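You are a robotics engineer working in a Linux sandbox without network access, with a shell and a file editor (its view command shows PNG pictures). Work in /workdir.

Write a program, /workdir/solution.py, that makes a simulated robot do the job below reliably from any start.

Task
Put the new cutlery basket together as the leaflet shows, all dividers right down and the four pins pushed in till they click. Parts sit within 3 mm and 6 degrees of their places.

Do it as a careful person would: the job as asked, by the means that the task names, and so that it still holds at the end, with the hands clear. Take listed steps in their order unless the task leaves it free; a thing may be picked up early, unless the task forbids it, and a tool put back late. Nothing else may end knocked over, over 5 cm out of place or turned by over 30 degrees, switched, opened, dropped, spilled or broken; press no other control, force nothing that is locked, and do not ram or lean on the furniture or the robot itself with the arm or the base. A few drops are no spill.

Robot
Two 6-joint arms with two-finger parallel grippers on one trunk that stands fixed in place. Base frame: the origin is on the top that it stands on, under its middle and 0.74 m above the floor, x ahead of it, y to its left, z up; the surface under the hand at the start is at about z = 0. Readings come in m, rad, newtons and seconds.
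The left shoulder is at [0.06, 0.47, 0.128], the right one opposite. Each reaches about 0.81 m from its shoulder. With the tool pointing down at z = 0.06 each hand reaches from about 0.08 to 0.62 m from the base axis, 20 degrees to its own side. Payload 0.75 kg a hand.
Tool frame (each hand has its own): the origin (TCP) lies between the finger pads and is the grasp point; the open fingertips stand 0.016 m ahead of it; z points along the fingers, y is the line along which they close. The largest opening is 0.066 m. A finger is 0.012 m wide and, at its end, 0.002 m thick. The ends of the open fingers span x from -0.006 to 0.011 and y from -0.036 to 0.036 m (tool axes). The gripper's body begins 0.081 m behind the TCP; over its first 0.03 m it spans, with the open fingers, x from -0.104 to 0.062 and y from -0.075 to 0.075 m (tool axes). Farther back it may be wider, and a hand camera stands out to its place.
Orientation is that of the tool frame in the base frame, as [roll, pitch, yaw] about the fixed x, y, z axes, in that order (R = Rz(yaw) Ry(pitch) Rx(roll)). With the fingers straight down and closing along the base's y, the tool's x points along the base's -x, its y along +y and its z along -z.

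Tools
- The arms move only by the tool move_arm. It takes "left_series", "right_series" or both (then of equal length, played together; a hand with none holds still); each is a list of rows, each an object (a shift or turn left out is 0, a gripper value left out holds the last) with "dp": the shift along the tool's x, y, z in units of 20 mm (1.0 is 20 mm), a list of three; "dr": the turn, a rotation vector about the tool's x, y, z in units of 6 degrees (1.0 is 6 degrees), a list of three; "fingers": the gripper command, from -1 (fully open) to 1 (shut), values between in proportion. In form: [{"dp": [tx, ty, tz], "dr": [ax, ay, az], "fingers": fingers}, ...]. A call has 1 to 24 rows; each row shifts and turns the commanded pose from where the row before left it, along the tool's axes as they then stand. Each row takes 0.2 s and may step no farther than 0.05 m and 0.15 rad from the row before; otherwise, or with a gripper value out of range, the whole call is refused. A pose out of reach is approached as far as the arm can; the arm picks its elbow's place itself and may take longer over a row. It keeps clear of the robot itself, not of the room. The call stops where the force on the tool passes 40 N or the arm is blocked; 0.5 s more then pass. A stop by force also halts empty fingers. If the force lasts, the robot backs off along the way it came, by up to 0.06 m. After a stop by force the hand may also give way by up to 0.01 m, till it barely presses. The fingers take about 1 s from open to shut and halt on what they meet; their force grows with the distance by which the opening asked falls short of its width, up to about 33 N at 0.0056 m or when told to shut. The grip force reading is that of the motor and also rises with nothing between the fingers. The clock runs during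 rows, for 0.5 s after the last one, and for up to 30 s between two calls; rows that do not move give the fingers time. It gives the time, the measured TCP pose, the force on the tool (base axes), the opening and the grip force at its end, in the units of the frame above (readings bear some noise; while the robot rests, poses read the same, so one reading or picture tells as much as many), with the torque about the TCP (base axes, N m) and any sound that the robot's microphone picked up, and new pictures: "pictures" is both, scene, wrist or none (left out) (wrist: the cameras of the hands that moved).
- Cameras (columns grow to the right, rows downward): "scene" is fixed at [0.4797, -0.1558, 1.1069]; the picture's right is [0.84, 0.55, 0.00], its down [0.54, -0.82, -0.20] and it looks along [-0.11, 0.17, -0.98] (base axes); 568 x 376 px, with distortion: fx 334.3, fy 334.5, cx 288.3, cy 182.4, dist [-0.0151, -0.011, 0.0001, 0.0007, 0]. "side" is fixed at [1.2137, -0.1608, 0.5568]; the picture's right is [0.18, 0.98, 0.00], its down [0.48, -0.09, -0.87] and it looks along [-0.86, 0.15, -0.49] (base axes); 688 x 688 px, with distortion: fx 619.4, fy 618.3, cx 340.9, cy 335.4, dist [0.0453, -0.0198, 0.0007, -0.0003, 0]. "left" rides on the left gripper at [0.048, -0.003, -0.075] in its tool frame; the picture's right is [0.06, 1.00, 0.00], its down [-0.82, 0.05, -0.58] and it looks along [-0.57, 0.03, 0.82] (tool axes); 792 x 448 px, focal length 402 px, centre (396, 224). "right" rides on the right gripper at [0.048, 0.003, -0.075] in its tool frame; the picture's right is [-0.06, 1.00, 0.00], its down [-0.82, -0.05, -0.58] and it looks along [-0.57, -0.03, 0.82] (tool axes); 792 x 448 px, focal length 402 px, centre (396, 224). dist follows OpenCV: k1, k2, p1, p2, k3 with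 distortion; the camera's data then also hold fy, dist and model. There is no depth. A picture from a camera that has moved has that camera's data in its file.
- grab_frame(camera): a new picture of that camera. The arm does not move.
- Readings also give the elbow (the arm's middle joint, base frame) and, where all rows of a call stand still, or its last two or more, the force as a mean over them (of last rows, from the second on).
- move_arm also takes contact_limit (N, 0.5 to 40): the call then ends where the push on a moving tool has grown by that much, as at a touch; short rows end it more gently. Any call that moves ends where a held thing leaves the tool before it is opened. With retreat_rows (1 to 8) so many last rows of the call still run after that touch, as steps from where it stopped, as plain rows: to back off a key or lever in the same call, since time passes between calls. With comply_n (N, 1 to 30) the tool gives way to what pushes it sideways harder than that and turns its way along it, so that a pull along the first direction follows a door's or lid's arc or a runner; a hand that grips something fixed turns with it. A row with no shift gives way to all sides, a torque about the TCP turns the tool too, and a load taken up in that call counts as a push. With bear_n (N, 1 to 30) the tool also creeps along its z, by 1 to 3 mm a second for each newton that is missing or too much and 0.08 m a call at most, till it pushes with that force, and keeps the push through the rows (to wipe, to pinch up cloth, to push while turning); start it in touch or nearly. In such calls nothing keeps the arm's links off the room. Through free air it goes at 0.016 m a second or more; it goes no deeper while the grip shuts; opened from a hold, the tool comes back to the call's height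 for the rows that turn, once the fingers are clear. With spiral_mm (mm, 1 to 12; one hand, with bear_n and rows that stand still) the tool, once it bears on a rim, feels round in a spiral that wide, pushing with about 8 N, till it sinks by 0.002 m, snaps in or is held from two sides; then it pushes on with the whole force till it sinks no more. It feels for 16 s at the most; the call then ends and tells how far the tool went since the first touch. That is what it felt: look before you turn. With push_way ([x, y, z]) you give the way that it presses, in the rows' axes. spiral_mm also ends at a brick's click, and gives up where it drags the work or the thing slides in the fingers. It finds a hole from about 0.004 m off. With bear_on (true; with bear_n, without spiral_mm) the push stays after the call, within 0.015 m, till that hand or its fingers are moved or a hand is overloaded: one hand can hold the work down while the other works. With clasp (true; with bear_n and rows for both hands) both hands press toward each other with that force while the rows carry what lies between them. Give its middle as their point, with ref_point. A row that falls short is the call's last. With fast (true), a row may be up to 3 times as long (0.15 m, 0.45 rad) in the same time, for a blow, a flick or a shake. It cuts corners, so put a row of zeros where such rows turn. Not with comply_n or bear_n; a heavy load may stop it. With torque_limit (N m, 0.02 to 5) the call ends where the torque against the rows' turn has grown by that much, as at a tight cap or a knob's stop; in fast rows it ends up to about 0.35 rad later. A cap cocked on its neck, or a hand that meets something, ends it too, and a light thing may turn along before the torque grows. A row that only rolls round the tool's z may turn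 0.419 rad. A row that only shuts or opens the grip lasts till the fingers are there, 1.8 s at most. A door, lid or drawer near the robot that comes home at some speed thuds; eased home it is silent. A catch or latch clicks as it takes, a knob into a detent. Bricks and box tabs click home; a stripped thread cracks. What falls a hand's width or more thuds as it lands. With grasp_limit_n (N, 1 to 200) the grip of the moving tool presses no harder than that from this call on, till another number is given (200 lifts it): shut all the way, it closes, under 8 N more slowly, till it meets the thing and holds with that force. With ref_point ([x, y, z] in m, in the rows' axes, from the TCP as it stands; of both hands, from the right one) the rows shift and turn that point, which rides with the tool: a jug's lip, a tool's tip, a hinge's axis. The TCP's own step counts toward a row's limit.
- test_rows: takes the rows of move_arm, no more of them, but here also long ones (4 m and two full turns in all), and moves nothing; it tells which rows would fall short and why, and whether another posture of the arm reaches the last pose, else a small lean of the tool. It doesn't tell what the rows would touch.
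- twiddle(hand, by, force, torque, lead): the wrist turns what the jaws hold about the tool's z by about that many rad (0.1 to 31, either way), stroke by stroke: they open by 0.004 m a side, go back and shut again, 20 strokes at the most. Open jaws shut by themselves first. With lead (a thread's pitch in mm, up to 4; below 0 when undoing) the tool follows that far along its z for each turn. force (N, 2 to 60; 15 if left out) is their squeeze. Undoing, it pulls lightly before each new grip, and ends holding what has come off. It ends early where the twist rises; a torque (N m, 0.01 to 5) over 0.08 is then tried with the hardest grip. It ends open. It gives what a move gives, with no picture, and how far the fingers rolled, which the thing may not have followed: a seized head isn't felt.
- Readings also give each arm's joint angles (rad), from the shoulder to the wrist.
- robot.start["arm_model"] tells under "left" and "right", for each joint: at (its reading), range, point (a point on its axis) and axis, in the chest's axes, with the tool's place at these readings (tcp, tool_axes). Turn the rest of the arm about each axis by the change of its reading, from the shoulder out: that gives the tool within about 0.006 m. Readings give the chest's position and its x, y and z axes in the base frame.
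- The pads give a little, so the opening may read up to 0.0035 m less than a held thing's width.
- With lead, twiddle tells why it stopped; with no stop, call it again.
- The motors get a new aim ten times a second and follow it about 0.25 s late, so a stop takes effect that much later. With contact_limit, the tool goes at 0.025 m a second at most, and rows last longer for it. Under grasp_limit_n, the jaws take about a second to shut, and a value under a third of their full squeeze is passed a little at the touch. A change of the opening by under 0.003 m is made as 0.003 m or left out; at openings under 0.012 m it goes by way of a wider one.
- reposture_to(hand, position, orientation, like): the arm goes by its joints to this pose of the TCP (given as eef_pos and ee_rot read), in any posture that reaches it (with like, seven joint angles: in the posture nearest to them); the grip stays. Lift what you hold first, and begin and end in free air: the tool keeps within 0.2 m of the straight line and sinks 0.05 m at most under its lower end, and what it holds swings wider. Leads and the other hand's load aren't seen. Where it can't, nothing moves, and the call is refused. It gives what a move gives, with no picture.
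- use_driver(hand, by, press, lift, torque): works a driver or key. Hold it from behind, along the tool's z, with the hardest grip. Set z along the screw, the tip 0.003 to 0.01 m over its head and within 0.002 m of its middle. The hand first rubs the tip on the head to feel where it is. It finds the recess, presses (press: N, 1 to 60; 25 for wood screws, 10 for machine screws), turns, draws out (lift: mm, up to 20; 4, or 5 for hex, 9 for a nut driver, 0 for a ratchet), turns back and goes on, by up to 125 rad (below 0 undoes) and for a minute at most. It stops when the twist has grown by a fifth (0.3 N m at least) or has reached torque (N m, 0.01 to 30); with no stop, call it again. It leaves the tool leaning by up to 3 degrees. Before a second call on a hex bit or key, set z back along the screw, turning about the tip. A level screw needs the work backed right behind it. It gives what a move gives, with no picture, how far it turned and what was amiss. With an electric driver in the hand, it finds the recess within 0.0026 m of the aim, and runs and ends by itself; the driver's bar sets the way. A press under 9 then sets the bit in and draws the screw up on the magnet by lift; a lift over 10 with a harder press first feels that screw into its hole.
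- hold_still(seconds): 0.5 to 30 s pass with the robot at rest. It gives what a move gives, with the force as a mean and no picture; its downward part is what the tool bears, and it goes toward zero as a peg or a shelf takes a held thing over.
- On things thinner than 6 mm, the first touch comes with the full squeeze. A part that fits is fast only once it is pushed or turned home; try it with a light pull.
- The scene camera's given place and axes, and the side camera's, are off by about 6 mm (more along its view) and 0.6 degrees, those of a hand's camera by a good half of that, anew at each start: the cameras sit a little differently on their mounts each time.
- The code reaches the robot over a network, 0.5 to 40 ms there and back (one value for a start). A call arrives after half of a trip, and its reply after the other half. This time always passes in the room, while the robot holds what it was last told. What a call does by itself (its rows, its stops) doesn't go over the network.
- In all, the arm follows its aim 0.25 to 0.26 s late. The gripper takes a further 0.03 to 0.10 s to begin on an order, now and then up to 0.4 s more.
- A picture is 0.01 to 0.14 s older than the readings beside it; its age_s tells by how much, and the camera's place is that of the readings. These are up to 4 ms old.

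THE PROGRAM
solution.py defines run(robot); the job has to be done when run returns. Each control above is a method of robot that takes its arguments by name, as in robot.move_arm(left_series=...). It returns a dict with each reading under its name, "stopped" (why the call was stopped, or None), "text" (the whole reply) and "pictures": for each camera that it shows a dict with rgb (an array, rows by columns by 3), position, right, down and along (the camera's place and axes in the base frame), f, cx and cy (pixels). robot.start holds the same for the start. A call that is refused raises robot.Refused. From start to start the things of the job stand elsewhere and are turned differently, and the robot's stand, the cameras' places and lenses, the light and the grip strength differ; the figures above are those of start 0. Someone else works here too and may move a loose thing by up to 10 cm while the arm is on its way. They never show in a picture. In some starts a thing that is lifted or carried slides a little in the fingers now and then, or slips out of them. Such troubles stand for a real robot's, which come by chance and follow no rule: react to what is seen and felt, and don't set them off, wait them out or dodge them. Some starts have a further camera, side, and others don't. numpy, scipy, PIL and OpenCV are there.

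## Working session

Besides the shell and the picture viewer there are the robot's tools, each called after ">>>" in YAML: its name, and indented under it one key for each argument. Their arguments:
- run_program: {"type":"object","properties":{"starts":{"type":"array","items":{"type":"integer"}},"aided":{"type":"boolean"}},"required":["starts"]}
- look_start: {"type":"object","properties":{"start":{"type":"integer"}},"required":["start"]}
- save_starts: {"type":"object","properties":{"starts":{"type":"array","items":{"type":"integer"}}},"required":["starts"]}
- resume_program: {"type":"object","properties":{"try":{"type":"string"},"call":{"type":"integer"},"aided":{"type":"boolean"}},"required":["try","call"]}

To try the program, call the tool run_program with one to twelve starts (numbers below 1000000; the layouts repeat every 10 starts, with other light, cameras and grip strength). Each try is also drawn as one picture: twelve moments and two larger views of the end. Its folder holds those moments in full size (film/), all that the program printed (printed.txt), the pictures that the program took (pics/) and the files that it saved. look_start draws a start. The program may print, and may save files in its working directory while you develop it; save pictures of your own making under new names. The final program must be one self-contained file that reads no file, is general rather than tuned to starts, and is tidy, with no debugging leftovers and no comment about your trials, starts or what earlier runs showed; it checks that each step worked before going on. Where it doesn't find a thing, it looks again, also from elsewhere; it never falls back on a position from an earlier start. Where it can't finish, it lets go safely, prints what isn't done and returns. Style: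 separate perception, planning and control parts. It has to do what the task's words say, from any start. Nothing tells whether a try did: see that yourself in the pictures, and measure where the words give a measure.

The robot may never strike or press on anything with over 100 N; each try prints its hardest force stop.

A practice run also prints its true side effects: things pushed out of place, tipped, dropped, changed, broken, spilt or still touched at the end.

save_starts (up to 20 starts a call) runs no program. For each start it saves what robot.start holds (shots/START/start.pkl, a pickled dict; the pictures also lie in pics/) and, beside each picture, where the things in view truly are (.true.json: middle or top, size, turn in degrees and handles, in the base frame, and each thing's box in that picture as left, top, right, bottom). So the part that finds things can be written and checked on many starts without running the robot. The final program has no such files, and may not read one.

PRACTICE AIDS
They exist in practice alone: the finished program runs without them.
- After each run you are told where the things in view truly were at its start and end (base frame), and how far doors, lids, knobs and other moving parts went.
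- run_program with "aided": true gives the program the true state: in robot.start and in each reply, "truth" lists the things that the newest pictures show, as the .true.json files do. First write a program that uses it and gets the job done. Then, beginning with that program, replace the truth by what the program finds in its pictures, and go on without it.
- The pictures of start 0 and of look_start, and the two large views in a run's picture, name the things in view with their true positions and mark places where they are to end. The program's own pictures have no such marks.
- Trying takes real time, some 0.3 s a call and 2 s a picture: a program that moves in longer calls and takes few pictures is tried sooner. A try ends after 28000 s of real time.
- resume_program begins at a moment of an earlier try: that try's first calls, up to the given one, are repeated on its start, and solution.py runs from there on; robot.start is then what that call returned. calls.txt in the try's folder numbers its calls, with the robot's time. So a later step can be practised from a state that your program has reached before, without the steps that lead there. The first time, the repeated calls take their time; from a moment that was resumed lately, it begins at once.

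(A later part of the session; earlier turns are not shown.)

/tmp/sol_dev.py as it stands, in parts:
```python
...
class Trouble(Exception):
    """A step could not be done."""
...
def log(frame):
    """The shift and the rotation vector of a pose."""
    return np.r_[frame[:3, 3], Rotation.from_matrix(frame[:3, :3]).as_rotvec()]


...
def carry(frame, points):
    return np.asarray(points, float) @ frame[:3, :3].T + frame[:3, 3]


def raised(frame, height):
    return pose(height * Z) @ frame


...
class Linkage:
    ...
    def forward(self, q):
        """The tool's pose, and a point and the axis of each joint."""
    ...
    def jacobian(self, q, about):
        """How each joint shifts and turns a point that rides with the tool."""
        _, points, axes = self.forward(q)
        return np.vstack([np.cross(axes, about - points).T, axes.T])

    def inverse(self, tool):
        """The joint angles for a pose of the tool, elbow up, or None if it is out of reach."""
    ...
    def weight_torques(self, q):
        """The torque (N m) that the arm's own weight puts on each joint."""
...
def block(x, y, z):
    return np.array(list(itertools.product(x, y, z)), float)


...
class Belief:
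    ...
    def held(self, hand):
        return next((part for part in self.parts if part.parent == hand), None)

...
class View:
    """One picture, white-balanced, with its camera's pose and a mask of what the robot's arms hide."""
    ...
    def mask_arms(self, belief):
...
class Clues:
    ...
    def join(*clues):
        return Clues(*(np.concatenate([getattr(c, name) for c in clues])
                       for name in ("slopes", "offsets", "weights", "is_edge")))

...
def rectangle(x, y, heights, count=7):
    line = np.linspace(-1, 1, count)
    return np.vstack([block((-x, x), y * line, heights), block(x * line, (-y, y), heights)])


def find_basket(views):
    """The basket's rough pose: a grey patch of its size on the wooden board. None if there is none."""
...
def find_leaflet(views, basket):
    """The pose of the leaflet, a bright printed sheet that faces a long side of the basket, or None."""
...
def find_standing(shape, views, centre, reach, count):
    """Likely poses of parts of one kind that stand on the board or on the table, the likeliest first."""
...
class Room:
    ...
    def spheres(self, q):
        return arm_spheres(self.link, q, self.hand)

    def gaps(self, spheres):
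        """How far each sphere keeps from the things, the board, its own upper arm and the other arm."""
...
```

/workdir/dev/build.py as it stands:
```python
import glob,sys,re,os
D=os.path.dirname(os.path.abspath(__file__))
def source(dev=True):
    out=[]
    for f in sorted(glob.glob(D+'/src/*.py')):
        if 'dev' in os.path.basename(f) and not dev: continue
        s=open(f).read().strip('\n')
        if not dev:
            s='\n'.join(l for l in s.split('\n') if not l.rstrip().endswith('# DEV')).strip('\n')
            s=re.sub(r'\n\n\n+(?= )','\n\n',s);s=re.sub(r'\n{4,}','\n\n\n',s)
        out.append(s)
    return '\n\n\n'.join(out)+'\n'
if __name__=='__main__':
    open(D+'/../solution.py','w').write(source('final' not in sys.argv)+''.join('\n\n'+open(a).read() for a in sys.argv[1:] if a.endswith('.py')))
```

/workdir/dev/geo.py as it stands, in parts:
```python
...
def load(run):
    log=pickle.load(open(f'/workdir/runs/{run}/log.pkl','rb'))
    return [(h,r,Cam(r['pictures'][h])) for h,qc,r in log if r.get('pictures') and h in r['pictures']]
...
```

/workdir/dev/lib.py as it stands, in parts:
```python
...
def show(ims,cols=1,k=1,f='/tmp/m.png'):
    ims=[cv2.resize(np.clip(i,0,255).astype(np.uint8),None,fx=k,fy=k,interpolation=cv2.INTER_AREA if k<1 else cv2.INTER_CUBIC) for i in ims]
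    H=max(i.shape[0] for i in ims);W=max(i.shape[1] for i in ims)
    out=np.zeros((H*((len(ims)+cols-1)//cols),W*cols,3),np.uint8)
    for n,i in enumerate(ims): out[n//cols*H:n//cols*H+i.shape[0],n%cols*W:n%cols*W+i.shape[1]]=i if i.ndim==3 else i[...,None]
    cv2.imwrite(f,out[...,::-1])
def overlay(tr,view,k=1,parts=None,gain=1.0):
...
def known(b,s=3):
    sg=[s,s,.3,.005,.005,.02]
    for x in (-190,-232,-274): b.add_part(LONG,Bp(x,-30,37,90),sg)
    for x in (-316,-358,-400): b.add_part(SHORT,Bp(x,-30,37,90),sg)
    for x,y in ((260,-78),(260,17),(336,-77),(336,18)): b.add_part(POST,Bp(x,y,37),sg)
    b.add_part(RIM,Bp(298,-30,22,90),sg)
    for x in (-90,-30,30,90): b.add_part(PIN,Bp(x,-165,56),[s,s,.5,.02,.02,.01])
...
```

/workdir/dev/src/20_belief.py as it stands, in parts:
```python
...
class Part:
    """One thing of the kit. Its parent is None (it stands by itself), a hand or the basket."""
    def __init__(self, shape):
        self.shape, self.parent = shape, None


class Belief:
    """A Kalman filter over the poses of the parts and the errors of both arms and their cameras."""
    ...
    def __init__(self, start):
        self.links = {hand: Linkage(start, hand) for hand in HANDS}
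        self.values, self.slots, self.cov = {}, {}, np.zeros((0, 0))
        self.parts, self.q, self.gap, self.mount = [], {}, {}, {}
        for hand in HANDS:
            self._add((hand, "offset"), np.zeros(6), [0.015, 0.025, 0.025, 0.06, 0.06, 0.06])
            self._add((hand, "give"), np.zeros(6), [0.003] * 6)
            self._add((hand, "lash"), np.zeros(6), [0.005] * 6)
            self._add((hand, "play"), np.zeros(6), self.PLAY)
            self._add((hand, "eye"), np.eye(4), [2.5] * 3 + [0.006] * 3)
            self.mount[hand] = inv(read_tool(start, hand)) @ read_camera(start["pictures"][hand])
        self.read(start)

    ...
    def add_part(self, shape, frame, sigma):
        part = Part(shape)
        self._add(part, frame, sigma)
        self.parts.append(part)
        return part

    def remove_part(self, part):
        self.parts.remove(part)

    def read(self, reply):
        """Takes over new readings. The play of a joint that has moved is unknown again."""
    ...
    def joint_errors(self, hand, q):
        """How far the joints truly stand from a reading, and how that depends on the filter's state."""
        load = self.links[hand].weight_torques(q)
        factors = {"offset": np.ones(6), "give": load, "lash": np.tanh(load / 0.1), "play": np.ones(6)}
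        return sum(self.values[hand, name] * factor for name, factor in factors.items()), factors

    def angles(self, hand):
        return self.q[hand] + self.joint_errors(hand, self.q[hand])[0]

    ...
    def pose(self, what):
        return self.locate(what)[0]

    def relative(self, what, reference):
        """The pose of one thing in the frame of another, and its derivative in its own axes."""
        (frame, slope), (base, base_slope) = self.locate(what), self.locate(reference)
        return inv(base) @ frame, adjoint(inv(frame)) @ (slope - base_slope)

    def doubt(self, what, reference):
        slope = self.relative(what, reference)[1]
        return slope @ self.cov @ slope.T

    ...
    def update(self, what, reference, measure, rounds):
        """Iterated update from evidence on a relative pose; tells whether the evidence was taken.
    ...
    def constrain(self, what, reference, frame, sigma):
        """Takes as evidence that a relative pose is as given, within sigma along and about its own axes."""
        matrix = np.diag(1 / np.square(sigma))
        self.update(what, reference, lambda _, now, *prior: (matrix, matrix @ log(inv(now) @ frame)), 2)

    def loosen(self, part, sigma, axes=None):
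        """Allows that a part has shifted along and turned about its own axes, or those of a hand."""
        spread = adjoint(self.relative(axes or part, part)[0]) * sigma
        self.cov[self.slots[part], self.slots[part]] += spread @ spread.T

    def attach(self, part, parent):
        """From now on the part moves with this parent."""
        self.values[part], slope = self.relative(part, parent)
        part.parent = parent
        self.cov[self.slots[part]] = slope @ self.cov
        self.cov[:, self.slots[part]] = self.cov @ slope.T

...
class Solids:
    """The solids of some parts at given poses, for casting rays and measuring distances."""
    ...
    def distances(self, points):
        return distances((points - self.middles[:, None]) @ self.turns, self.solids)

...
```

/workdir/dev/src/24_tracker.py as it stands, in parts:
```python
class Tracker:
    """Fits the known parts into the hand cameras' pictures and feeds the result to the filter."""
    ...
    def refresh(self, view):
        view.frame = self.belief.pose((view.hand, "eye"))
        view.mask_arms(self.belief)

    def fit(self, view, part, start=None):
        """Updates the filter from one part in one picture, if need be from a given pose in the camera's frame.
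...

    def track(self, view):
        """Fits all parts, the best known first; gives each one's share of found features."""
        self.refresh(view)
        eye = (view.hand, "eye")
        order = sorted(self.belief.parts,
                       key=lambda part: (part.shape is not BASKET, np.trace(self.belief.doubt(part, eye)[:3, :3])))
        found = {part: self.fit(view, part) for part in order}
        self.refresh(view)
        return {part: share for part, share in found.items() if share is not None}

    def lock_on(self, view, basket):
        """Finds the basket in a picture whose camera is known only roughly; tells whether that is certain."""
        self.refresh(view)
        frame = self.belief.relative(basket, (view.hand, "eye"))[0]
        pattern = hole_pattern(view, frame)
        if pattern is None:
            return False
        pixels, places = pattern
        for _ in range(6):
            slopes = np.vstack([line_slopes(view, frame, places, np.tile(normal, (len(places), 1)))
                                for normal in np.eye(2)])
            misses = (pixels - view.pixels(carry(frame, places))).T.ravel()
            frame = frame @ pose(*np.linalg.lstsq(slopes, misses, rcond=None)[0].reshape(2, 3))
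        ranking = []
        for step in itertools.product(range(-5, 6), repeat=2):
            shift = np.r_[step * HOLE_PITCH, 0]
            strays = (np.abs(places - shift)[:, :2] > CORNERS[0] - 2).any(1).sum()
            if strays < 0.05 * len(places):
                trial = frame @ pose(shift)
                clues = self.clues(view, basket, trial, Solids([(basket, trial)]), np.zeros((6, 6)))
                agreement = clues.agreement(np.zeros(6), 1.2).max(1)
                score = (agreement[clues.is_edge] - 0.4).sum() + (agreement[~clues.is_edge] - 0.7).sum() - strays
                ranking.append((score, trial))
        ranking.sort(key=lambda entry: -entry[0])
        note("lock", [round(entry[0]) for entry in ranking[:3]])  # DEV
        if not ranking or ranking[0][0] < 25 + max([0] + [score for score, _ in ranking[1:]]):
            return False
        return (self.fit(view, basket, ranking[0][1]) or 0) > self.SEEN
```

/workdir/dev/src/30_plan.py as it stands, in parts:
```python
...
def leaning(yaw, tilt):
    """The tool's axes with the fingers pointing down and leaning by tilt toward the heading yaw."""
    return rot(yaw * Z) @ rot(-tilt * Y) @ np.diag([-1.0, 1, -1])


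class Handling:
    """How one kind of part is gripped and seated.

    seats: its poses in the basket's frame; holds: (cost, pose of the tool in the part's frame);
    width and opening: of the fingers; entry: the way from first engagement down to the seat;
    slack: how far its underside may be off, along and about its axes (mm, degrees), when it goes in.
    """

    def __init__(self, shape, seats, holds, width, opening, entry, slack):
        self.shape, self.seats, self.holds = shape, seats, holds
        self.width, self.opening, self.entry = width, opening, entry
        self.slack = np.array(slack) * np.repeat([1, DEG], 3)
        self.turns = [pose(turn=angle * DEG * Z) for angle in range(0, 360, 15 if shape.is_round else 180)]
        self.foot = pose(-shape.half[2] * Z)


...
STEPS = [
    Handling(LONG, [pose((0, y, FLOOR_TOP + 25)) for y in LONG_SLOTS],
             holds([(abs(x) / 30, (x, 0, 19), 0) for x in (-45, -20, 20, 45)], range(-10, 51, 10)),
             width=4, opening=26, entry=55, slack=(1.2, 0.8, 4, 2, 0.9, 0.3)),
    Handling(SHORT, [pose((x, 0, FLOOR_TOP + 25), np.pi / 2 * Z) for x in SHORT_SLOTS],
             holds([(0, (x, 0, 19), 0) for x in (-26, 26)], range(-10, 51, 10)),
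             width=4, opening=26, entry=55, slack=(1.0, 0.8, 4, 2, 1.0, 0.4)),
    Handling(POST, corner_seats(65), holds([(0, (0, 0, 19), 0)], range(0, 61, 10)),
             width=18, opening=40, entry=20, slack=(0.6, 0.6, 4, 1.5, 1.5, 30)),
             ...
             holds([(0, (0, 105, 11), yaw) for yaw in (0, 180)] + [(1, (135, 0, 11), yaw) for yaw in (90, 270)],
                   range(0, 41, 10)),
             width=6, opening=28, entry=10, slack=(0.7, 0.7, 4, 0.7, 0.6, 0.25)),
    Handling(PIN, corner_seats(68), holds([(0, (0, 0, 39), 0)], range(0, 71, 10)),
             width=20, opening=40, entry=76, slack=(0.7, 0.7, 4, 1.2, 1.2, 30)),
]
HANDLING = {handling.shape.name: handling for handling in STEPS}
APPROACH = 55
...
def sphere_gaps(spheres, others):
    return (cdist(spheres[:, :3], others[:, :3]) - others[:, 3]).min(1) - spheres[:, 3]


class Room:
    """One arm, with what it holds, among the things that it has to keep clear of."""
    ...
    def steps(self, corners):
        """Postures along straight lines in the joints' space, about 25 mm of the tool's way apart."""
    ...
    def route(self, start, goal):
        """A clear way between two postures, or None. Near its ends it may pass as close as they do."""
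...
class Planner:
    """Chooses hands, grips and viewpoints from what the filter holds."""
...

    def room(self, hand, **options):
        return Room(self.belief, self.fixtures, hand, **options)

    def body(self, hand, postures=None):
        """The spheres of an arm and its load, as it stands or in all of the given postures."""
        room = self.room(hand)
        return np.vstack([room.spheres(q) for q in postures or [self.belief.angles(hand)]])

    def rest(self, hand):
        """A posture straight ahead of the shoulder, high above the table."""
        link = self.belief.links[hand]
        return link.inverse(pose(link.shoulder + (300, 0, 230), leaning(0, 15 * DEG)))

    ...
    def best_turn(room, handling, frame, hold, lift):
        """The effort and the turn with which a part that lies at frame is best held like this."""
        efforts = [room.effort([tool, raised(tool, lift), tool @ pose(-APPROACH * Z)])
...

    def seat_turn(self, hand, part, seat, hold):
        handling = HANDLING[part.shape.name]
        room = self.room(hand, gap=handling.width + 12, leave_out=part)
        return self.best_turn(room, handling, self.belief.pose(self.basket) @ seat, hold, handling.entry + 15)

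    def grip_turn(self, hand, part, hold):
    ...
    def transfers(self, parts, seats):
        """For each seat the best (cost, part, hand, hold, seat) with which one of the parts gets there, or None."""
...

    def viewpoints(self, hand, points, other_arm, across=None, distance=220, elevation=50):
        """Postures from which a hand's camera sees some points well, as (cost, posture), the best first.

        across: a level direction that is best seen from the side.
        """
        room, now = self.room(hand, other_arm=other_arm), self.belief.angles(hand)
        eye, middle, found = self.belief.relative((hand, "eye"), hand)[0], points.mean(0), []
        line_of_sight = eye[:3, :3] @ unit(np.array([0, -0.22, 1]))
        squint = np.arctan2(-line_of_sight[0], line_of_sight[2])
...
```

```bash
cd /workdir && df -h . | tail -1 && du -sh runs/* && ls runs/005_start9/pics | head -4 && cat > dev/src/40_control.py <<'EOF'
# ======================================================================================
# Control: soft joints with friction, driven through the rows of move_arm
# ======================================================================================

class Arm:
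    """Moves one arm to true joint angles, leading each joint by what its sag and friction take."""
    STIFFNESS = np.array([45, 265, 230, 10, 40, 10])
    SAG = np.array([0, 3.0, 2.6, 0, 0, 0]) * 1e-3
    SCATTER = np.array([2.0, 2.5, 2.5, 1.5, 2.0, 1.5]) * 1e-3
    FULL_OPENING = 66

    def __init__(self, robot, belief, hand):
        self.robot, self.belief, self.hand, self.link = robot, belief, hand, belief.links[hand]
        self.centre, self.band = np.zeros(6), np.array([4, 12, 8, 3.5, 4.5, 4.5]) * 1e-3
        self.command = None

    def call(self, tool, **arguments):
        """Uses one of the robot's tools. After a stop the robot's command is no longer known."""
        reply = tool(**arguments)
        self.belief.read(reply)
        if reply["stopped"] or "out of reach" in reply["text"]:
            self.command = None
            raise Trouble(f"the {self.hand} arm was stopped: {reply['stopped'] or 'out of reach'}")
        return reply["text"]

    def neutral(self, q):
        """The command under which the joints would stand at q if they had no friction."""
        reading = q - self.belief.joint_errors(self.hand, q - self.belief.joint_errors(self.hand, q)[0])[0]
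        return reading - self.SAG * self.link.weight_torques(reading) + self.centre

    def lead(self):
        return self.command - self.neutral(self.belief.angles(self.hand))

    def take_over(self):
        """Gives the arm a known command, a little above where it stands."""
        now = self.belief.angles(self.hand)
        command = self.neutral(now - (0, 0.04, 0, 0, 0, 0))
        tool = self.link.forward(command)[0]
        self.call(self.robot.reposture_to, hand=self.hand, position=(tool[:3, 3] / 1000).tolist(),
                  orientation=Rotation.from_matrix(tool[:3, :3]).as_euler("xyz").tolist(),
                  like=np.insert(now, 2, 0).tolist())
        self.command = command

    def send(self, commands, pause=1):
        """Sends commands for the joints as rows; gives the text of the replies."""
        rows, tool = [], self.link.forward(self.command)[0]
        for before, command in zip([self.command, *commands], commands):
            way = np.linalg.norm(log(inv(tool) @ self.link.forward(command)[0]).reshape(2, 3), axis=1)
            for q in np.linspace(before, command, int((way / (40, 0.13)).max()) + 2)[1:]:
                after = self.link.forward(q)[0]
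                step, tool = log(inv(tool) @ after), after
                rows.append({"dp": (step[:3] / 20).tolist(), "dr": (step[3:] / (6 * DEG)).tolist()})
        rows += [{"dp": [0, 0, 0]}] * pause
        self.command = commands[-1]
        return "".join(self.call(self.robot.move_arm, **{self.hand + "_series": rows[k:k + 24]})
                       for k in range(0, len(rows), 24))

    def follow(self, path, free=True):
        """Goes through postures. In free air, it learns the sag and the friction from where it ends."""
        if self.command is None:
            self.take_over()
        q, lead = self.belief.angles(self.hand), np.clip(self.lead(), -1.3 * self.band, 1.3 * self.band)
        way, commands = np.zeros(6), []
        for goal in path:
            moves = np.abs(goal - q) > 0.0007
            way, q = np.where(moves, np.sign(goal - q), way), np.where(moves, goal, q)
            commands.append(self.neutral(q) + np.where(way, way * self.band, lead))
        before = self.belief.q[self.hand]  # DEV
        text = self.send(commands)
        SERVO.append((self.hand, free, before, self.belief.q[self.hand], self.command, way, self.centre, self.band, q - self.belief.angles(self.hand)))  # DEV
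        if free:
            miss = np.clip(self.lead() - way * self.band, -0.008, 0.008) * np.abs(way)
            self.centre = self.centre + 0.35 * miss
            self.band = np.clip(self.band + 0.15 * way * miss, 0.001, 0.02)
        return text

    def slide(self, tool, free=True):
        """Goes to a pose of the tool along a straight line."""
        start = self.belief.pose(self.hand)
        motion = log(inv(start) @ tool)
        shares = np.linspace(0, 1, int(np.linalg.norm(motion[:3]) / 8 + np.linalg.norm(motion[3:]) / 0.05) + 2)[1:]
        path = [self.link.inverse(start @ pose(*(share * motion).reshape(2, 3))) for share in shares]
        if any(q is None for q in path):
            raise Trouble(f"the {self.hand} arm does not reach far enough")
        return self.follow(path, free)

    def error(self, tool, focus, slack):
        """How far a frame that rides with the tool is from where a pose of the tool would put it, in slacks."""
        return log(inv(self.belief.pose(self.hand) @ focus) @ tool @ focus) / slack

    def settle(self, tool, focus, slack, tries=8):
        """Works off the error in small steps, each with those joints that promise the least that is left."""
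        for _ in range(tries):
            error, q = self.error(tool, focus, slack), self.belief.angles(self.hand)
            if np.linalg.norm(error) < 0.8:
                break
            frame = self.belief.pose(self.hand) @ focus
            slopes = np.kron(np.eye(2), frame[:3, :3].T) @ self.link.jacobian(q, frame[:3, 3]) / slack[:, None]
            options = []
            for joints in itertools.product((0, 1), repeat=6):
                used = slopes * joints
                step = np.linalg.solve(used.T @ used + np.eye(6) / 0.08 ** 2, used.T @ error)
                options.append((np.sum((error - used @ step) ** 2) + 0.5 * np.sum((used * self.SCATTER) ** 2), step))
            step = min(options, key=lambda option: option[0])[1]
            if np.abs(step).max() < 0.001:
                break
            self.follow([q + step])
        note("   settle", _, self.error(tool, focus, slack))  # DEV

    def push(self, tool, force):
        """Aims at a pose of the tool and, beyond it, at a downward force (N) on the fingertips."""
        q = self.link.inverse(tool)
        torques = -force * self.link.jacobian(q, carry(tool, FINGERTIP * Z))[2] / 1000
        lead = torques / self.STIFFNESS + np.tanh(torques / self.STIFFNESS / 0.004) * self.band
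        return self.send(list(np.linspace(self.command, self.neutral(q) + lead, 4)[1:]), pause=2)

    def fingers(self, opening):
        self.call(self.robot.move_arm, **{self.hand + "_series": [{"fingers": 1 - 2 * opening / self.FULL_OPENING}]})
EOF
cat > dev/src/50_job.py <<'EOF'
# ======================================================================================
# The job
# ======================================================================================

def spread(shift, turn):
    """Standard deviations along (mm) and about (degrees) three axes."""
    return np.r_[np.broadcast_to(shift, 3), np.broadcast_to(turn, 3) * DEG]


class Job:
    """Finds the kit, then picks, seats and checks its parts in the leaflet's order."""
    HOVER = 6
    GRIP_SLACK = spread((1.5, 1.0, 2.0), (1.5, 2.5, 1.0))

    def __init__(self, robot):
        self.robot, self.belief = robot, Belief(robot.start)
        self.tracker, self.planner = Tracker(self.belief), Planner(self.belief)
        self.arms = {hand: Arm(robot, self.belief, hand) for hand in HANDS}
        self.basket, self.scene_shift = None, np.eye(4)

    # Moving

    def move(self, hand, goal):
        """Takes an arm to a posture, round the other arm."""
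        if self.arms[hand].command is None:
            self.arms[hand].take_over()
        path = self.planner.room(hand, other_arm=self.planner.body(OTHER[hand])).route(self.belief.angles(hand), goal)
        if path is None:
            raise Trouble(f"no clear way for the {hand} arm")
        note("  move", hand, len(path), where(self.belief.links[hand].forward(goal)[0]))  # DEV
        self.arms[hand].follow(path)

    def go(self, hand, *tools):
        """Takes the tool to the first pose, with the other arm out of the way of all."""
        room, postures = self.planner.room(hand), [self.belief.links[hand].inverse(tool) for tool in tools]
        if any(q is None for q in postures):
            raise Trouble(f"the {hand} arm does not reach far enough")
        sweep = self.planner.body(hand, room.steps([self.belief.angles(hand), *postures])[1:])
        if sphere_gaps(sweep, self.planner.body(OTHER[hand])).min() < Room.ARM_MARGIN + 10:
            self.move(OTHER[hand], self.planner.rest(OTHER[hand]))
        self.move(hand, postures[0])

    def watch(self, hands, points, onward=(), **wishes):
        """Aims the camera of one of the hands at some points; gives that hand, or None."""
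        options = []
        for hand in hands:
            other = self.planner.body(OTHER[hand], [self.belief.angles(OTHER[hand]), *onward])
            options += [(cost, hand, q) for cost, q in self.planner.viewpoints(hand, points, other, **wishes)[:3]]
        for cost, hand, q in sorted(options, key=lambda option: option[0]):
            note("  watch", hand, round(cost, 1))  # DEV
            try:
                if np.abs(q - self.belief.angles(hand)).max() > 0.01:
                    self.move(hand, q)
                return hand
            except Trouble:
                continue
        return None

    # Looking

    def view(self, camera):
        return View(self.robot.grab_frame(camera=camera)["pictures"][camera], camera if camera in HANDS else None)

    def scene_view(self):
        view = self.view("scene")
        view.frame = self.scene_shift @ view.frame
        view.mask_arms(self.belief)
        return view

    def see(self, part, hands, wider=None, axes=None):
        """Updates the filter from new pictures and tells whether they show a part, if need be in a wider range."""
        views = [self.view(hand) for hand in hands if hand]
        found = self.tracker.track(views, self.basket)
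        if wider is not None and max(found[part], default=0) <= Tracker.SEEN:
            self.belief.loosen(part, wider, axes)
            found[part] = [share for share in (self.tracker.fit(view, part) for view in views) if share is not None]
        part.is_checked = max(found[part], default=0) > Tracker.SEEN
        seen(self, views, part, found)  # DEV
        return part.is_checked

    def key_points(self, part, frame=None):
        return carry(self.belief.pose(part) if frame is None else frame,
                     block(*[(-half, half) for half in part.shape.half]))

    def survey(self):
        """Finds the basket and the leaflet, and ties both hand cameras to the basket."""
        view = View(self.robot.start["pictures"]["scene"])
        view.mask_arms(self.belief)
        self.planner.set_leaflet(find_leaflet([view], find_basket([view])))
        for hand in HANDS:
            self.move(hand, self.planner.rest(hand))
        view = self.scene_view()
        rough = find_basket([view])
        if rough is None:
            raise Trouble("the basket was not found")
        leaflet = find_leaflet([view], rough)
        self.planner.set_leaflet(leaflet)
        self.basket = self.planner.basket = self.belief.add_part(BASKET, rough, spread((15, 15, 0.5), (0.1, 0.1, 3)))
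        for hand in HANDS:
            for distance, elevation in ((310, 70), (240, 60), (310, 45), (240, 75)):
                floor = carry(self.belief.pose(self.basket), rectangle(100, 70, [FLOOR_TOP + 2], 2))
                if self.watch([hand], floor, distance=distance, elevation=elevation) \
                        and self.tracker.lock_on(self.view(hand), self.basket):
                    break
            else:
                raise Trouble(f"the {hand} camera does not make out the basket")
            if hand == HANDS[0]:
                self.move(hand, self.planner.rest(hand))
        self.scene_shift = pose(self.belief.pose(self.basket)[:3, 3] - rough[:3, 3])
        self.planner.set_leaflet(None if leaflet is None else self.scene_shift @ leaflet)
        view.frame = self.scene_shift @ view.frame
        self.find(STEPS, [view])

    def parts(self, shape):
        return [part for part in self.belief.parts if part.shape is shape]

    def find(self, steps, views):
        """Takes likely places of missing parts from the views and checks each from close by."""
        middle = self.belief.pose(self.basket)[:3, 3]
        missing = [step for step in steps if len(self.parts(step.shape)) < len(step.seats)]
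        likely = {step: find_standing(step.shape, views, middle, 470, len(step.seats) + 3) for step in missing}
        while True:
            for step in sorted(missing, key=lambda step: step.shape is POST):
                while likely[step] and len(self.parts(step.shape)) < len(step.seats):
                    frame = likely[step].pop(0)
                    if self.planner.is_vacant(step.shape, frame):
                        self.belief.add_part(step.shape, frame, spread((8, 8, 6 if step.shape is POST else 0.5), (0.3, 0.3, 2)))
            part = next((part for part in self.belief.parts if not part.is_checked), None)
            if part is None:
                return
            note(" check", part.shape.name, where(self.belief.pose(part)))  # DEV
            for distance, elevation in ((280, 60), (200, 45)):
                hand = self.watch(HANDS, self.key_points(part), distance=distance, elevation=elevation)
                if hand and self.see(part, [hand]):
                    break
            else:
                self.belief.remove_part(part)

    # Handling

    def pick(self, part, hand, hold):
        """Grips a part and lifts it free."""
        handling, arm, lift = HANDLING[part.shape.name], self.arms[hand], self.planner.lift(part)

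        def grip(back=0):
            return self.belief.pose(part) @ hold @ pose(-back * Z)

        self.go(hand, grip(APPROACH), grip(), raised(grip(), lift))
        arm.fingers(Arm.FULL_OPENING)
        if not self.see(part, [hand], spread((10, 10, 1), (1, 1, 5))):
            self.belief.remove_part(part)
            raise Trouble(f"a {part.shape.name} is not where it was")
        arm.fingers(handling.opening)
        arm.slide(grip())
        arm.settle(grip(), np.eye(4), self.GRIP_SLACK)
        self.see(part, [hand])
        arm.settle(grip(), np.eye(4), self.GRIP_SLACK)
        arm.fingers(0)
        note("  gripped", round(self.belief.gap[hand], 1), log(inv(hold) @ self.belief.relative(hand, part)[0]) / spread(1, 1))  # DEV
        if not self.has_hold(hand, part):
            arm.fingers(handling.opening)
            arm.slide(self.belief.pose(hand) @ pose(-APPROACH * Z))
            raise Trouble(f"the fingers missed a {part.shape.name}")
        self.belief.attach(part, hand)
        self.belief.loosen(part, spread((0.7, 2, 0.7), (2, 1, 2)), hand)
        self.belief.constrain(hand, part, hold, spread((1e3, 0.3, 1e3), (0.3, 1e3, 0.3)))
        arm.slide(raised(self.belief.pose(hand), lift), free=False)

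    def has_hold(self, hand, part):
        return -3.8 < self.belief.gap[hand] - HANDLING[part.shape.name].width < 2.5 and self.belief.gap[hand] > 1

    def height(self, part, seat):
        """How far a part's middle stands above a seat."""
        return self.belief.relative(part, self.basket)[0][2, 3] - seat[2, 3]

    def seat(self, hand, part, seat):
        """Brings the part in a hand to a seat, lowers it in and lets go."""
        handling, arm = HANDLING[part.shape.name], self.arms[hand]
        seat = seat @ self.planner.seat_turn(hand, part, seat, self.belief.relative(hand, part)[0])[1]

        def tool(height):
            return raised(self.belief.pose(self.basket) @ seat, height) @ self.belief.relative(hand, part)[0]

        def look(slip):
            self.belief.loosen(part, slip, hand)
            if not self.has_hold(hand, part):
                raise Trouble(f"a {part.shape.name} has slipped out of the fingers")
            self.see(part, (observer, hand), spread((8, 0.5, 8), (1, 10, 1)), hand)
            note("   off", log(inv(seat) @ self.belief.relative(part, self.basket)[0]) / spread(1, 1), np.sqrt(np.diag(self.belief.doubt(part, self.basket))) / spread(1, 1), "hold", log(inv(first) @ self.belief.relative(hand, part)[0]) / spread(1, 1))  # DEV

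        first = self.belief.relative(hand, part)[0]  # DEV
        self.go(hand, tool(handling.entry + 25), tool(handling.short))
        mouth = raised(self.belief.pose(self.basket) @ seat, handling.entry + self.HOVER)
        own_way = self.belief.pose((hand, "eye"))[:3, 2]
        observer = self.watch([OTHER[hand]], self.key_points(part, mouth), [arm.link.inverse(tool(handling.short))],
                              across=own_way if part.shape.is_round else mouth[:3, 0], elevation=40,
                              distance=200 if part.shape.is_round else 280)
        look(spread((2, 0.3, 2), (1, 3, 0.5)))
        for attempt in range(5):
            for number in range(5):
                at_mouth = arm.link.inverse(tool(handling.entry - 1))
                lever = min(np.abs(arm.link.jacobian(at_mouth, point)[2, 1]) for point in self.key_points(part, mouth))
                hover = arm.link.forward(at_mouth - (0, (self.HOVER + 1) / lever, 0, 0, 0, 0))[0]
                focus = self.belief.relative(part, hand)[0] @ handling.foot
                error = np.linalg.norm(arm.error(hover, focus, handling.slack))
                if number and error < 1.2:
                    break
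                if error > 4:
                    arm.slide(hover)
                arm.settle(hover, focus, handling.slack)
                if number and error < 2.5:
                    break
                look(spread((0.3, 0.1, 0.3), (0.1, 0.3, 0.1)))
            arm.follow([self.belief.angles(hand) + (0, (self.height(part, seat) - handling.entry + 7) / lever, 0, 0, 0, 0)], free=False)
            note("   entered", round(self.height(part, seat) - handling.entry, 1))  # DEV
            self.belief.loosen(self.basket, spread((0.5, 0.5, 0.1), (0.05, 0.05, 0.1)))
            look(spread((1, 0.3, 1), (1, 2, 0.5)))
            highest = (self.key_points(part) - self.key_points(part, self.belief.pose(self.basket) @ seat))[:, 2].max()
            if highest < handling.entry - 2:
                break
            arm.slide(raised(self.belief.pose(hand), self.HOVER + 8), free=False)
            look(spread((1, 0.3, 1), (1, 2, 0.5)))
        else:
            raise Trouble(f"a {part.shape.name} does not go in")
        while self.height(part, seat) > handling.short + 0.5:
            before = self.height(part, seat)
            step = min(12, before - handling.short + 3)
            arm.slide(tool(before - step), free=False)
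            note("   lowered", round(self.height(part, seat), 1), LAST[hand + "_force"])  # DEV
            if before - self.height(part, seat) < 0.3 * step:
                break
        self.belief.attach(part, self.basket)
        arm.fingers(handling.width + 14)
        self.belief.loosen(part, spread((1, 1, 2 + handling.short), 1))
        self.belief.loosen(self.basket, spread((1, 1, 0.1), (0.05, 0.05, 0.3)))
        arm.slide(self.belief.pose(hand) @ pose(-APPROACH * Z))
        arm.fingers(Arm.FULL_OPENING)
        self.see(part, (observer, hand), spread((5, 5, 10), 5))
        note("  seated", log(inv(seat) @ self.belief.relative(part, self.basket)[0]) / spread(1, 1))  # DEV

    def press(self, part, seat):
        """Pushes a part home with the shut fingertips."""
        hand, hold = self.planner.pressing(part)
        arm = self.arms[hand]

        def tool(height):
            return raised(self.belief.pose(part) @ hold, height - self.height(part, seat))

        start = self.height(part, seat)
        self.go(hand, tool(start + APPROACH), tool(0))
        self.see(part, [hand])
        arm.fingers(0)
        start = self.height(part, seat)
        arm.slide(tool(start + 4))
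        arm.settle(tool(start + 4), pose(FINGERTIP * Z), spread(2, 4))
        for force in (2, 10, 18, 26):
            text = arm.push(tool(0), force)
            note("   push", force, (self.belief.pose(hand) - tool(0))[:3, 3], LAST[hand + "_force"], "click" in text)  # DEV
            if "click" in text:
                break
        arm.slide(tool(start + APPROACH), free=False)
        arm.fingers(Arm.FULL_OPENING)
        self.belief.loosen(part, spread((0.5, 0.5, 2 + start), 0.5))
        self.belief.loosen(self.basket, spread((1, 1, 0.1), (0.05, 0.05, 0.3)))
        self.see(part, [hand], spread((3, 3, 10), 3))
        note("  pressed", hand, round(start, 1), round(self.height(part, seat), 1))  # DEV

    def occupant(self, handling, seat):
        """The part that stands in a seat, right down or not, or None."""
        for part in self.parts(handling.shape):
            off = self.belief.relative(part, self.basket)[0][:3, 3] - seat[:3, 3]
            if part.parent is self.basket and np.hypot(*off[:2]) < 6:
                return part
        return None

    def build(self, handling):
        """Fills all seats of one kind."""
        for _ in range(len(handling.seats) + 4):
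            checkpoint(self, handling)  # DEV
            seats = [seat for seat in handling.seats if not self.occupant(handling, seat)]
            if not seats:
                break
            _, part, hand, hold, seat = self.planner.next_transfer(self.parts(handling.shape), seats)
            note(part.shape.name, hand, where(self.belief.pose(part)), "->", seat[:2, 3], "tilt", round(np.arccos(-hold[2, 2]) / DEG))  # DEV
            self.pick(part, hand, hold)
            self.seat(hand, part, seat)
        for seat in handling.seats:
            part = self.occupant(handling, seat)
            if self.height(part, seat) > 1.5:
                self.press(part, seat)

    def work(self):
        if self.basket is None:
            self.survey()
        for handling in STEPS:
            self.build(handling)
        for hand in HANDS:
            self.move(hand, self.planner.rest(hand))


def run(robot):
    return dev_run(robot)  # DEV
    Job(robot).work()
EOF
python3 - <<'EOF'
import re
p='/workdir/dev/src/30_plan.py';s=open(p).read()
s=s.replace('''    width and opening: of the fingers; entry: the way from first engagement down to the seat;
''','''    width and opening: of the fingers; entry: the way from first engagement down to the seat;
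    short: how far above the seat it is let go;
''')
s=s.replace("width, opening, entry, slack):","width, opening, entry, slack, short=0):").replace("self.width, self.opening, self.entry = width, opening, entry","self.width, self.opening, self.entry, self.short = width, opening, entry, short")
s=s.replace("range(0, 61, 10)","range(0, 51, 10)").replace("range(0, 71, 10)","range(0, 41, 10)").replace("slack=(0.7, 0.7, 4, 1.2, 1.2, 30))","slack=(0.7, 0.7, 4, 1.2, 1.2, 30), short=16)")
s=s.replace('''        return self.best_turn(room, handling, self.belief.pose(self.basket) @ seat, hold, handling.entry + 15)
''','''        frame = raised(self.belief.pose(self.basket) @ seat, handling.short)
        return self.best_turn(room, handling, frame, hold, handling.entry - handling.short + 25)
''')
s=s.replace('''    def room(self, hand, **options):''','''    def set_leaflet(self, frame):
        if frame is not None:
            self.fixtures = self.fixtures[:1] + [(Part(LEAFLET), frame)]

    def is_vacant(self, shape, frame):
        """Whether a part could stand at a pose without cutting into another or standing behind the leaflet."""
        points = carry(frame, shape.points[::5])
        if Solids(self.fixtures + [(part, self.belief.pose(part)) for part in self.belief.parts]).distances(points).min() < 0:
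            return False
        in_front = [carry(inv(leaflet), frame[:3, 3]) for _, leaflet in self.fixtures[1:]]
        return not any(abs(x) < LEAFLET.half[0] + 30 and y > -20 for x, y, _ in in_front)

    def room(self, hand, **options):''')
s=s.replace('''    def viewpoints(self''','''    def next_transfer(self, parts, seats):
        """Serves the most awkward seat first. One that no loose part can reach is served from another seat."""
        loose, seated = ([part for part in parts if (part.parent is self.basket) == flag] for flag in (False, True))
        direct = self.transfers(loose, seats) if loose else []
        beyond = [seat for seat, transfer in zip(seats, direct) if transfer is None]
        options = list(filter(None, self.transfers(seated, beyond) if beyond and seated else [])) or list(filter(None, direct))
        if not options:
            raise Trouble("no arm can bring the next part to its place")
        return max(options, key=lambda transfer: transfer[0])

    def pressing(self, part):
        """The hand, and the pose of its tool in the part's frame, to press a part down with shut fingers."""
        handling, options = HANDLING[part.shape.name], []
        for hand, tilt in itertools.product(HANDS, range(0, 51, 10)):
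            turn = leaning(0, tilt * DEG)
            hold = pose(part.shape.half[2] * Z - turn @ (FINGERTIP, 0, 0)[::-1] + 6 * np.sin(tilt * DEG) * Z, turn)
            effort, spin = self.best_turn(self.room(hand, gap=0, leave_out=part), handling, self.belief.pose(part), hold, APPROACH)
            options.append((effort + (tilt / 35) ** 2, hand, spin @ hold))
        effort, hand, hold = min(options, key=lambda option: option[0])
        if effort == np.inf:
            raise Trouble(f"no arm can press a {part.shape.name} down")
        return hand, hold

    def viewpoints(self''')
open(p,'w').write(s)
p='/workdir/dev/src/20_belief.py';s=open(p).read()
s=s.replace("self.shape, self.parent = shape, None","self.shape, self.parent, self.is_checked = shape, None, False")
open(p,'w').write(s)
p='/workdir/dev/src/24_tracker.py';s=open(p).read()
a=s.index("    def track(self");b=s.index("    def lock_on")
s=s[:a]+'''    def track(self, views, basket):
        """Fits all parts, the best known first; gives each one's shares of found features."""
        found = {part: [] for part in self.belief.parts}
        for view in views:
            self.refresh(view)
            eye = (view.hand, "eye")
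            for part in sorted(found, key=lambda part: (part is not basket, np.trace(self.belief.doubt(part, eye)[:3, :3]))):
                share = self.fit(view, part)
                if share is not None:
                    found[part].append(share)
                    part.is_checked |= share > 0.7
            self.refresh(view)
        return found

'''+s[b:]
s=s.replace("        return (self.fit(view, basket, ranking[0][1]) or 0) > self.SEEN","        basket.is_checked = (self.fit(view, basket, ranking[0][1]) or 0) > self.SEEN\n        return basket.is_checked")
open(p,'w').write(s)
EOF
cat > dev/src/05_dev.py <<'EOF'
import pickle, os, sys, time, traceback, io
np.set_printoptions(precision=1, suppress=True, linewidth=200)
BF = pose((350, -46, 12), 135 * DEG * Z)
NOTES, SERVO, LAST, LOG = [], [], {}, []
RESUME = STOP = None
HOOK = {}
T0 = time.time()
def note(*words):
    NOTES.append("%d/%d " % (len(LOG), sum(n != "grab_frame" for n, _, _ in LOG)) + " ".join(str(w) for w in words))
    if os.environ.get("LOUD"): print(NOTES[-1])
def where(T):
    l = log(inv(BF) @ T)
    return "(%.0f,%.0f,%.0f|%.0f)" % (l[0], l[1], l[2] + 12, l[5] / DEG)
def seen(job, views, part, found):
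    note("   see", "".join(v.hand[0] for v in views), part.shape.name[:2], [round(float(s), 2) for s in found[part]], " ".join(p.shape.name[:2] + "".join(str(min(9, int(s * 10))) for s in f) for p, f in found.items() if f and p is not part))
    if "seen" in HOOK: HOOK["seen"](job, views, part, found)
class Logged:
    def __init__(self, robot):
        self._r, self.start, self.Refused = robot, robot.start, robot.Refused
    def __getattr__(self, name):
        def call(**kw):
            r = getattr(self._r, name)(**kw)
            s = dict(r)
            if r.get("pictures"): s["pictures"] = {c: {k: v for k, v in p.items() if k != "rgb"} for c, p in r["pictures"].items()}
            LOG.append((name, kw, s)); LAST.update(s)
            ex = [l for l in r.get("text", "").split("\n") if l and not l.startswith(("t:", "left_", "right_", "chest", "left joints", "right joints"))]
            if ex and name != "grab_frame": note("!!", ex)
            return r
        return call
def dumps(job):
    G = globals()
    names = {id(v): k for k, v in G.items() if isinstance(v, Shape) or (isinstance(v, type) and v.__module__ == Part.__module__)}
    names.update({id(h): "STEPS[%d]" % k for k, h in enumerate(STEPS)}); names[id(job.robot)] = "robot"
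    class P(pickle.Pickler):
        def persistent_id(self, o): return names.get(id(o))
    f = io.BytesIO(); P(f).dump(job); return f.getvalue()
def loads(data, robot):
    class U(pickle.Unpickler):
        def persistent_load(self, n): return robot if n == "robot" else eval(n, globals())
    return U(io.BytesIO(data)).load()
CHECK = {}
class Stop(BaseException): pass
def checkpoint(job, handling):
    n = sum(n != "grab_frame" for n, _, _ in LOG) + (RESUME[1] if RESUME else 0)
    CHECK[n] = (len(LOG), dumps(job)); note("CHECKPOINT", n, "%.0fs" % (time.time() - T0))
    if STOP and STOP(job, handling): raise Stop()
def dev_run(robot):
    robot = Logged(robot)
    start = dict(robot.start); job = None
    try:
        if RESUME:
            job = loads(pickle.load(open("/workdir/runs/%s/log.pkl" % RESUME[0], "rb"))["check"][RESUME[1]][1], robot)
        else:
            job = Job(robot)
        job.work()
    except BaseException:
        note(traceback.format_exc()[-1200:])
    if not os.environ.get("REPLAY"):
        pickle.dump(dict(start=start, log=LOG, servo=SERVO, check=CHECK, resume=RESUME), open("log.pkl", "wb"))
        open("notes.txt", "w").write("\n".join(NOTES) + "\n")
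        print(NOTES[-1][-600:], "\n%d calls %d pictures %.0f s" % (len(LOG), sum(n == "grab_frame" for n, _, _ in LOG), time.time() - T0))
    return job
EOF
cat > /tmp/x.py <<'EOF'
STOP = lambda job, h: sum(p.parent is job.basket for p in job.belief.parts) >= 1
EOF
python3 dev/build.py /tmp/x.py && python3 -c "import runpy;runpy.run_path('solution.py')"
```

```text
/dev/vda        252G  2.0G   80G   3% /
28M	runs/002_start1
84M	runs/003_start1
7.1M	runs/004_start1
13M	runs/005_start9
000_left.json
000_left.png
000_right.json
000_right.png
```

>>> run_program:
  starts: [3]

```text
start 3: the program ran to its end; ended at 66 s after 33 calls; force stops 0; side effects: basket divider0 is still touched; picture: runs/006_start3/film.png
truly, at the start (base frame, m): long divider middle [0.506, -0.159, 0.037], turned -135.0 degrees; long divider middle [0.535, -0.189, 0.037], turned -135.0 degrees; long divider middle [0.565, -0.218, 0.037], turned -135.0 degrees; short divider middle [0.595, -0.248, 0.037], turned -135.0 degrees; short divider middle [0.624, -0.278, 0.037], turned -135.0 degrees; short divider middle [0.654, -0.308, 0.037], turned -135.0 degrees; basket rim middle [0.161, 0.186, 0.022], turned -135.0 degrees; corner post middle [0.221, 0.193, 0.037], turned 135.0 degrees; corner post middle [0.154, 0.126, 0.037], turned 135.0 degrees; corner post middle [0.167, 0.246, 0.037], turned 135.0 degrees; corner post middle [0.409, 0.179, 0.025], turned -119.0 degrees; locking pin middle [0.53, 0.007, 0.056], turned 135.0 degrees; locking pin middle [0.488, 0.049, 0.056], turned 135.0 degrees; locking pin middle [0.445, 0.092, 0.056], turned 135.0 degrees; locking pin middle [0.403, 0.134, 0.056], turned 135.0 degrees; basket bottom middle [0.35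, -0.046, 0.042], turned 135.0 degrees
truly, at the end (base frame, m): long divider middle [0.503, -0.162, 0.093], turned -135.0 degrees; long divider middle [0.535, -0.189, 0.037], turned -135.0 degrees; long divider middle [0.565, -0.218, 0.037], turned -135.0 degrees; short divider middle [0.595, -0.248, 0.037], turned -135.0 degrees; short divider middle [0.624, -0.278, 0.037], turned -135.0 degrees; short divider middle [0.654, -0.308, 0.037], turned -135.0 degrees; basket rim middle [0.161, 0.186, 0.022], turned -135.0 degrees; corner post middle [0.221, 0.193, 0.037], turned 135.0 degrees; corner post middle [0.154, 0.126, 0.037], turned 135.0 degrees; corner post middle [0.167, 0.246, 0.037], turned 135.0 degrees; corner post middle [0.409, 0.179, 0.025], turned -119.0 degrees; locking pin middle [0.53, 0.007, 0.056], turned 135.0 degrees; locking pin middle [0.488, 0.049, 0.056], turned 135.0 degrees; locking pin middle [0.445, 0.092, 0.056], turned 135.0 degrees; locking pin middle [0.403, 0.134, 0.056], turned 135.0 degrees; basket bottom middle [0.35, -0.046, 0.042], turned 135.0 degrees
ine 1717, in work
    self.build(handling)
    ~~~~~~~~~~^^^^^^^^^^
  File "solution.py", line 1707, in build
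    self.seat(hand, part, seat)
    ~~~~~~~~~^^^^^^^^^^^^^^^^^^
  File "solution.py", line 1613, in seat
    self.go(hand, tool(handling.entry + 25), tool(handling.short))
    ~~~~~~~^^^^^^^^^^^^^^^^^^^^^^^^^^^^^^^^^^^^^^^^^^^^^^^^^^^^^^^
  File "solution.py", line 1462, in go
    self.move(hand, postures[0])
    ~~~~~~~~~^^^^^^^^^^^^^^^^^^^
  File "solution.py", line 1450, in move
    raise Trouble(f"no clear way for the {hand} arm")
<run_path>.Trouble: no clear way for the right arm
 
33 calls 10 pictures 73 s
```

```bash
cd /workdir && cat runs/006_start3/notes.txt | cut -c1-260 | head -40; ls runs/006_start3/pics | head -30 | tr '\n' ' '
```

```text
0/0 basket 0.92
0/0 leaflet 0.54 [0.5, 0.21]
1/1   move left 19 (358,-372,358|-21)
3/3   move right 13 (-307,293,358|-21)
5/4 basket 0.92
5/4 leaflet 0.53 [0.52, 0.21]
5/4   watch left 1.2
5/4   move left 27 (156,4,298|-12)
8/6 lock [367, 193, 193]
8/6   move left 27 (358,-372,358|-21)
10/8   watch right 0.7
10/8   move right 27 (3,34,238|-8)
13/10 lock [282, 179, 165]
13/10 long divider [(0.7, '(-199,-31,37|-90)'), (0.58, '(-242,-19,37|-90)'), (0.31, '(-282,-34,37|-90)')]
13/10 short divider [(0.5, '(-320,-17,37|-90)'), (0.44, '(-363,-46,37|-90)'), (0.36, '(-405,-42,37|-90)')]
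13/10 post [(0.5, '(321,-73,37|-135)'), (0.5, '(328,-74,25|-135)'), (0.49, '(248,-73,37|-135)'), (0.49, '(253,21,25|-135)'), (0.48, '(248,21,37|-135)'), (0.47, '(255,-74,25|-135)'), (0.43, '(-23,180,37|-135)'), (0.42, '(-18,182,25|-135)'), (0.4, '(-223,279,25|
13/10 rim [(0.88, '(284,-26,22|-88)'), (0.36, '(282,82,22|-90)'), (0.36, '(284,-136,22|-88)'), (0.31, '(490,-24,22|-90)')]
13/10 pin [(1.0, '(-102,-160,56|-135)'), (0.99, '(20,-160,56|-135)'), (0.99, '(-42,-160,56|-135)'), (0.99, '(81,-161,56|-135)'), (0.51, '(-90,-171,56|-135)'), (0.51, '(-31,-171,56|-135)'), (0.45, '(31,-171,56|-135)')]
13/10  check long divider (-199,-31,37|-90)
13/10   watch right 0.6
13/10   move right 11 (-112,15,237|-11)
15/11    see r lo [0.91] ba9 lo9 lo9 sh9 sh8 sh8
15/11  check rim (284,-26,22|-88)
15/11   watch left 1.7
15/11   move left 24 (357,-94,222|11)
18/13    see l ri [0.89] po9 po8 po8
18/13  check pin (-102,-160,56|-135)
18/13   watch right 1.4
19/13    see r pi [] ba9 lo9 lo9 lo9 sh9 sh9 sh7
19/13   watch left 1.6
19/13   move left 17 (85,-261,287|33)
21/14    see l pi [0.9] ba8 lo7 lo7 lo8 sh6 sh6 pi9 pi9 pi4
21/14  check pin (81,-161,56|-135)
21/14   watch left 0.9
21/14   move left 7 (187,-260,333|11)
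23/15    see l pi [0.9] ba7 lo7 lo8 lo7 sh4 sh6 ri9 pi9 pi9 pi9 po9 po9
23/15 CHECKPOINT 15 52s
23/15 long divider right (-199,-31,37|-90) -> [  0.  -51.5] tilt 20
23/15   move right 15 (-198,8,108|-21)
26/17    see r lo [0.9] ba8 lo9 lo9 sh9 pi8
000_left.json 000_left.png 000_right.json 000_right.png 000_scene.json 000_scene.png 000_side.json 000_side.png 006_scene.json 006_scene.png 010_left.json 010_left.png 017_right.json 017_right.png 020_right.json 020_right.png 024_left.json 024_left.png 025_right.json 025_right.png 028_left.json 028_left.png 030_left.json 030_left.png 034_right.json 034_right.png 040_right.json 040_right.png 
```

```bash
cd /workdir && sed -n 41,52p runs/006_start3/notes.txt | cut -c1-260; grep -n "post \[" runs/006_start3/notes.txt; head -12 runs/006_start3/calls.txt
cat > dev/replay.py <<'EOF'
"""usage: from replay import *; job=replay('006_start3', upto=..., frm=checkpoint)"""
import os;os.environ['REPLAY']='1'
from lib import *
import glob
S=sol_dev
class End(BaseException): pass
class Replay:
    class Refused(Exception): pass
    def __init__(s,run,first=0,upto=10**9):
        s.d=pickle.load(open(f'/workdir/runs/{run}/log.pkl','rb'));s.start=s.d['start'];s.n=first;s.upto=upto
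        files=sorted(f for f in glob.glob(f'/workdir/runs/{run}/pics/*.png') if not os.path.basename(f).startswith('000_'))
        idx=[(i,c) for i,(n,k,r) in enumerate(s.d['log']) for c in sorted(r.get('pictures') or {})]
        s.files=dict(zip(idx,files[len(files)-len(idx):]))
    def reply(s,i):
        n,k,r=s.d['log'][i];r=dict(r)
        if r.get('pictures'): r['pictures']={c:dict(p,rgb=cv2.imread(s.files[i,c])[...,::-1].copy()) for c,p in r['pictures'].items()}
        return r
    def __getattr__(s,name):
        def call(**kw):
            if s.n>=min(s.upto,len(s.d['log'])): raise End()
            n,k,r=s.d['log'][s.n]
            if n!=name or k.keys()!=kw.keys(): print('replay diverged at',s.n,n,name);raise End()
            s.n+=1;return s.reply(s.n-1)
        return call
def load(run,check):
    R=Replay(run);first,data=R.d['check'][check];R.n=first;rob=Logged(R);S.LOG[:]=R.d['log'][:first]
    return loads(data,rob),R
def replay(run,upto=10**9,frm=None):
    if frm is None: R=Replay(run);S.LOG[:]=[];job=Job(Logged(R))
    else: job,R=load(run,frm)
    R.upto=upto
    try: job.work()
    except End: pass
    except Exception: traceback.print_exc(limit=-3)
    return job
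EOF
cd dev && cat > /tmp/a.py <<'EOF'
import sys;sys.path.insert(0,'/workdir/dev')
from replay import *
os.environ['LOUD']=''
ims=[]
HOOK['seen']=lambda job,views,part,found:[ims.append(overlay(job.tracker,v)) for v in views]
job=replay('006_start3');b=job.belief
show(ims[-6:],2,1)
h='right';p=b.held(h);room=job.planner.room(h);q=b.angles(h);sp=room.spheres(q);g=room.gaps(sp);print(q,np.argsort(g)[:8],np.sort(g)[:8],len(g))
print(job.planner.seat_turn(h,p,STEPS[0].seats[0],b.relative(h,p)[0]))
EOF
python3 /tmp/a.py 2>&1 | tail -12
```

```text
30/21    settle 2 [-0.4 -0.1 -0.1  0.1  0.  -0. ]
31/21    see r lo [0.85] lo7
31/21    settle 0 [ 0.3  0.4  0.   0.1  0.1 -0. ]
32/22   gripped 2.9 [-0.7 -0.2  0.  -0.2 -0.2  0. ]
33/23 Traceback (most recent call last):
  File "solution.py", line 131, in dev_run
    job.work()
    ~~~~~~~~^^
  File "solution.py", line 1717, in work
    self.build(handling)
    ~~~~~~~~~~^^^^^^^^^^
  File "solution.py", line 1707, in build
16:13/10 post [(0.5, '(321,-73,37|-135)'), (0.5, '(328,-74,25|-135)'), (0.49, '(248,-73,37|-135)'), (0.49, '(253,21,25|-135)'), (0.48, '(248,21,37|-135)'), (0.47, '(255,-74,25|-135)'), (0.43, '(-23,180,37|-135)'), (0.42, '(-18,182,25|-135)'), (0.4, '(-223,279,25|-135)'), (0.39, '(-223,276,37|-135)'), (0.39, '(-243,50,37|-135)'), (0.39, '(403,-144,37|-135)'), (0.39, '(-318,-8,25|-135)'), (0.38, '(-318,-59,25|-135)')]
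1 1.2 s reposture_to
2 5.7 s move_arm
3 6.5 s reposture_to
4 9.8 s move_arm
5 9.8 s grab_frame
6 15.7 s move_arm
7 17.0 s move_arm
8 17.0 s grab_frame
9 22.6 s move_arm
10 24.0 s move_arm
11 29.4 s move_arm
12 30.8 s move_arm
    ~~~~~~~^^^^^^^^^^^^^^^^^^^^^^^^^^^^^^^^^^^^^^^^^^^^^^^^^^^^^^^
  File "/tmp/sol_dev.py", line 1462, in go
    self.move(hand, postures[0])
    ~~~~~~~~~^^^^^^^^^^^^^^^^^^^
  File "/tmp/sol_dev.py", line 1450, in move
    raise Trouble(f"no clear way for the {hand} arm")
sol_dev.Trouble: no clear way for the right arm
[ 0.56  0.39  1.46  0.09  0.96 -0.27] [104 103 102 101 100  99  98  97] [38.53 38.58 38.63 38.69 38.75 38.81 38.87 38.93] 157
(np.float64(1.0775270219783004), array([[1., 0., 0., 0.],
       [0., 1., 0., 0.],
       [0., 0., 1., 0.],
       [0., 0., 0., 1.]]))
```

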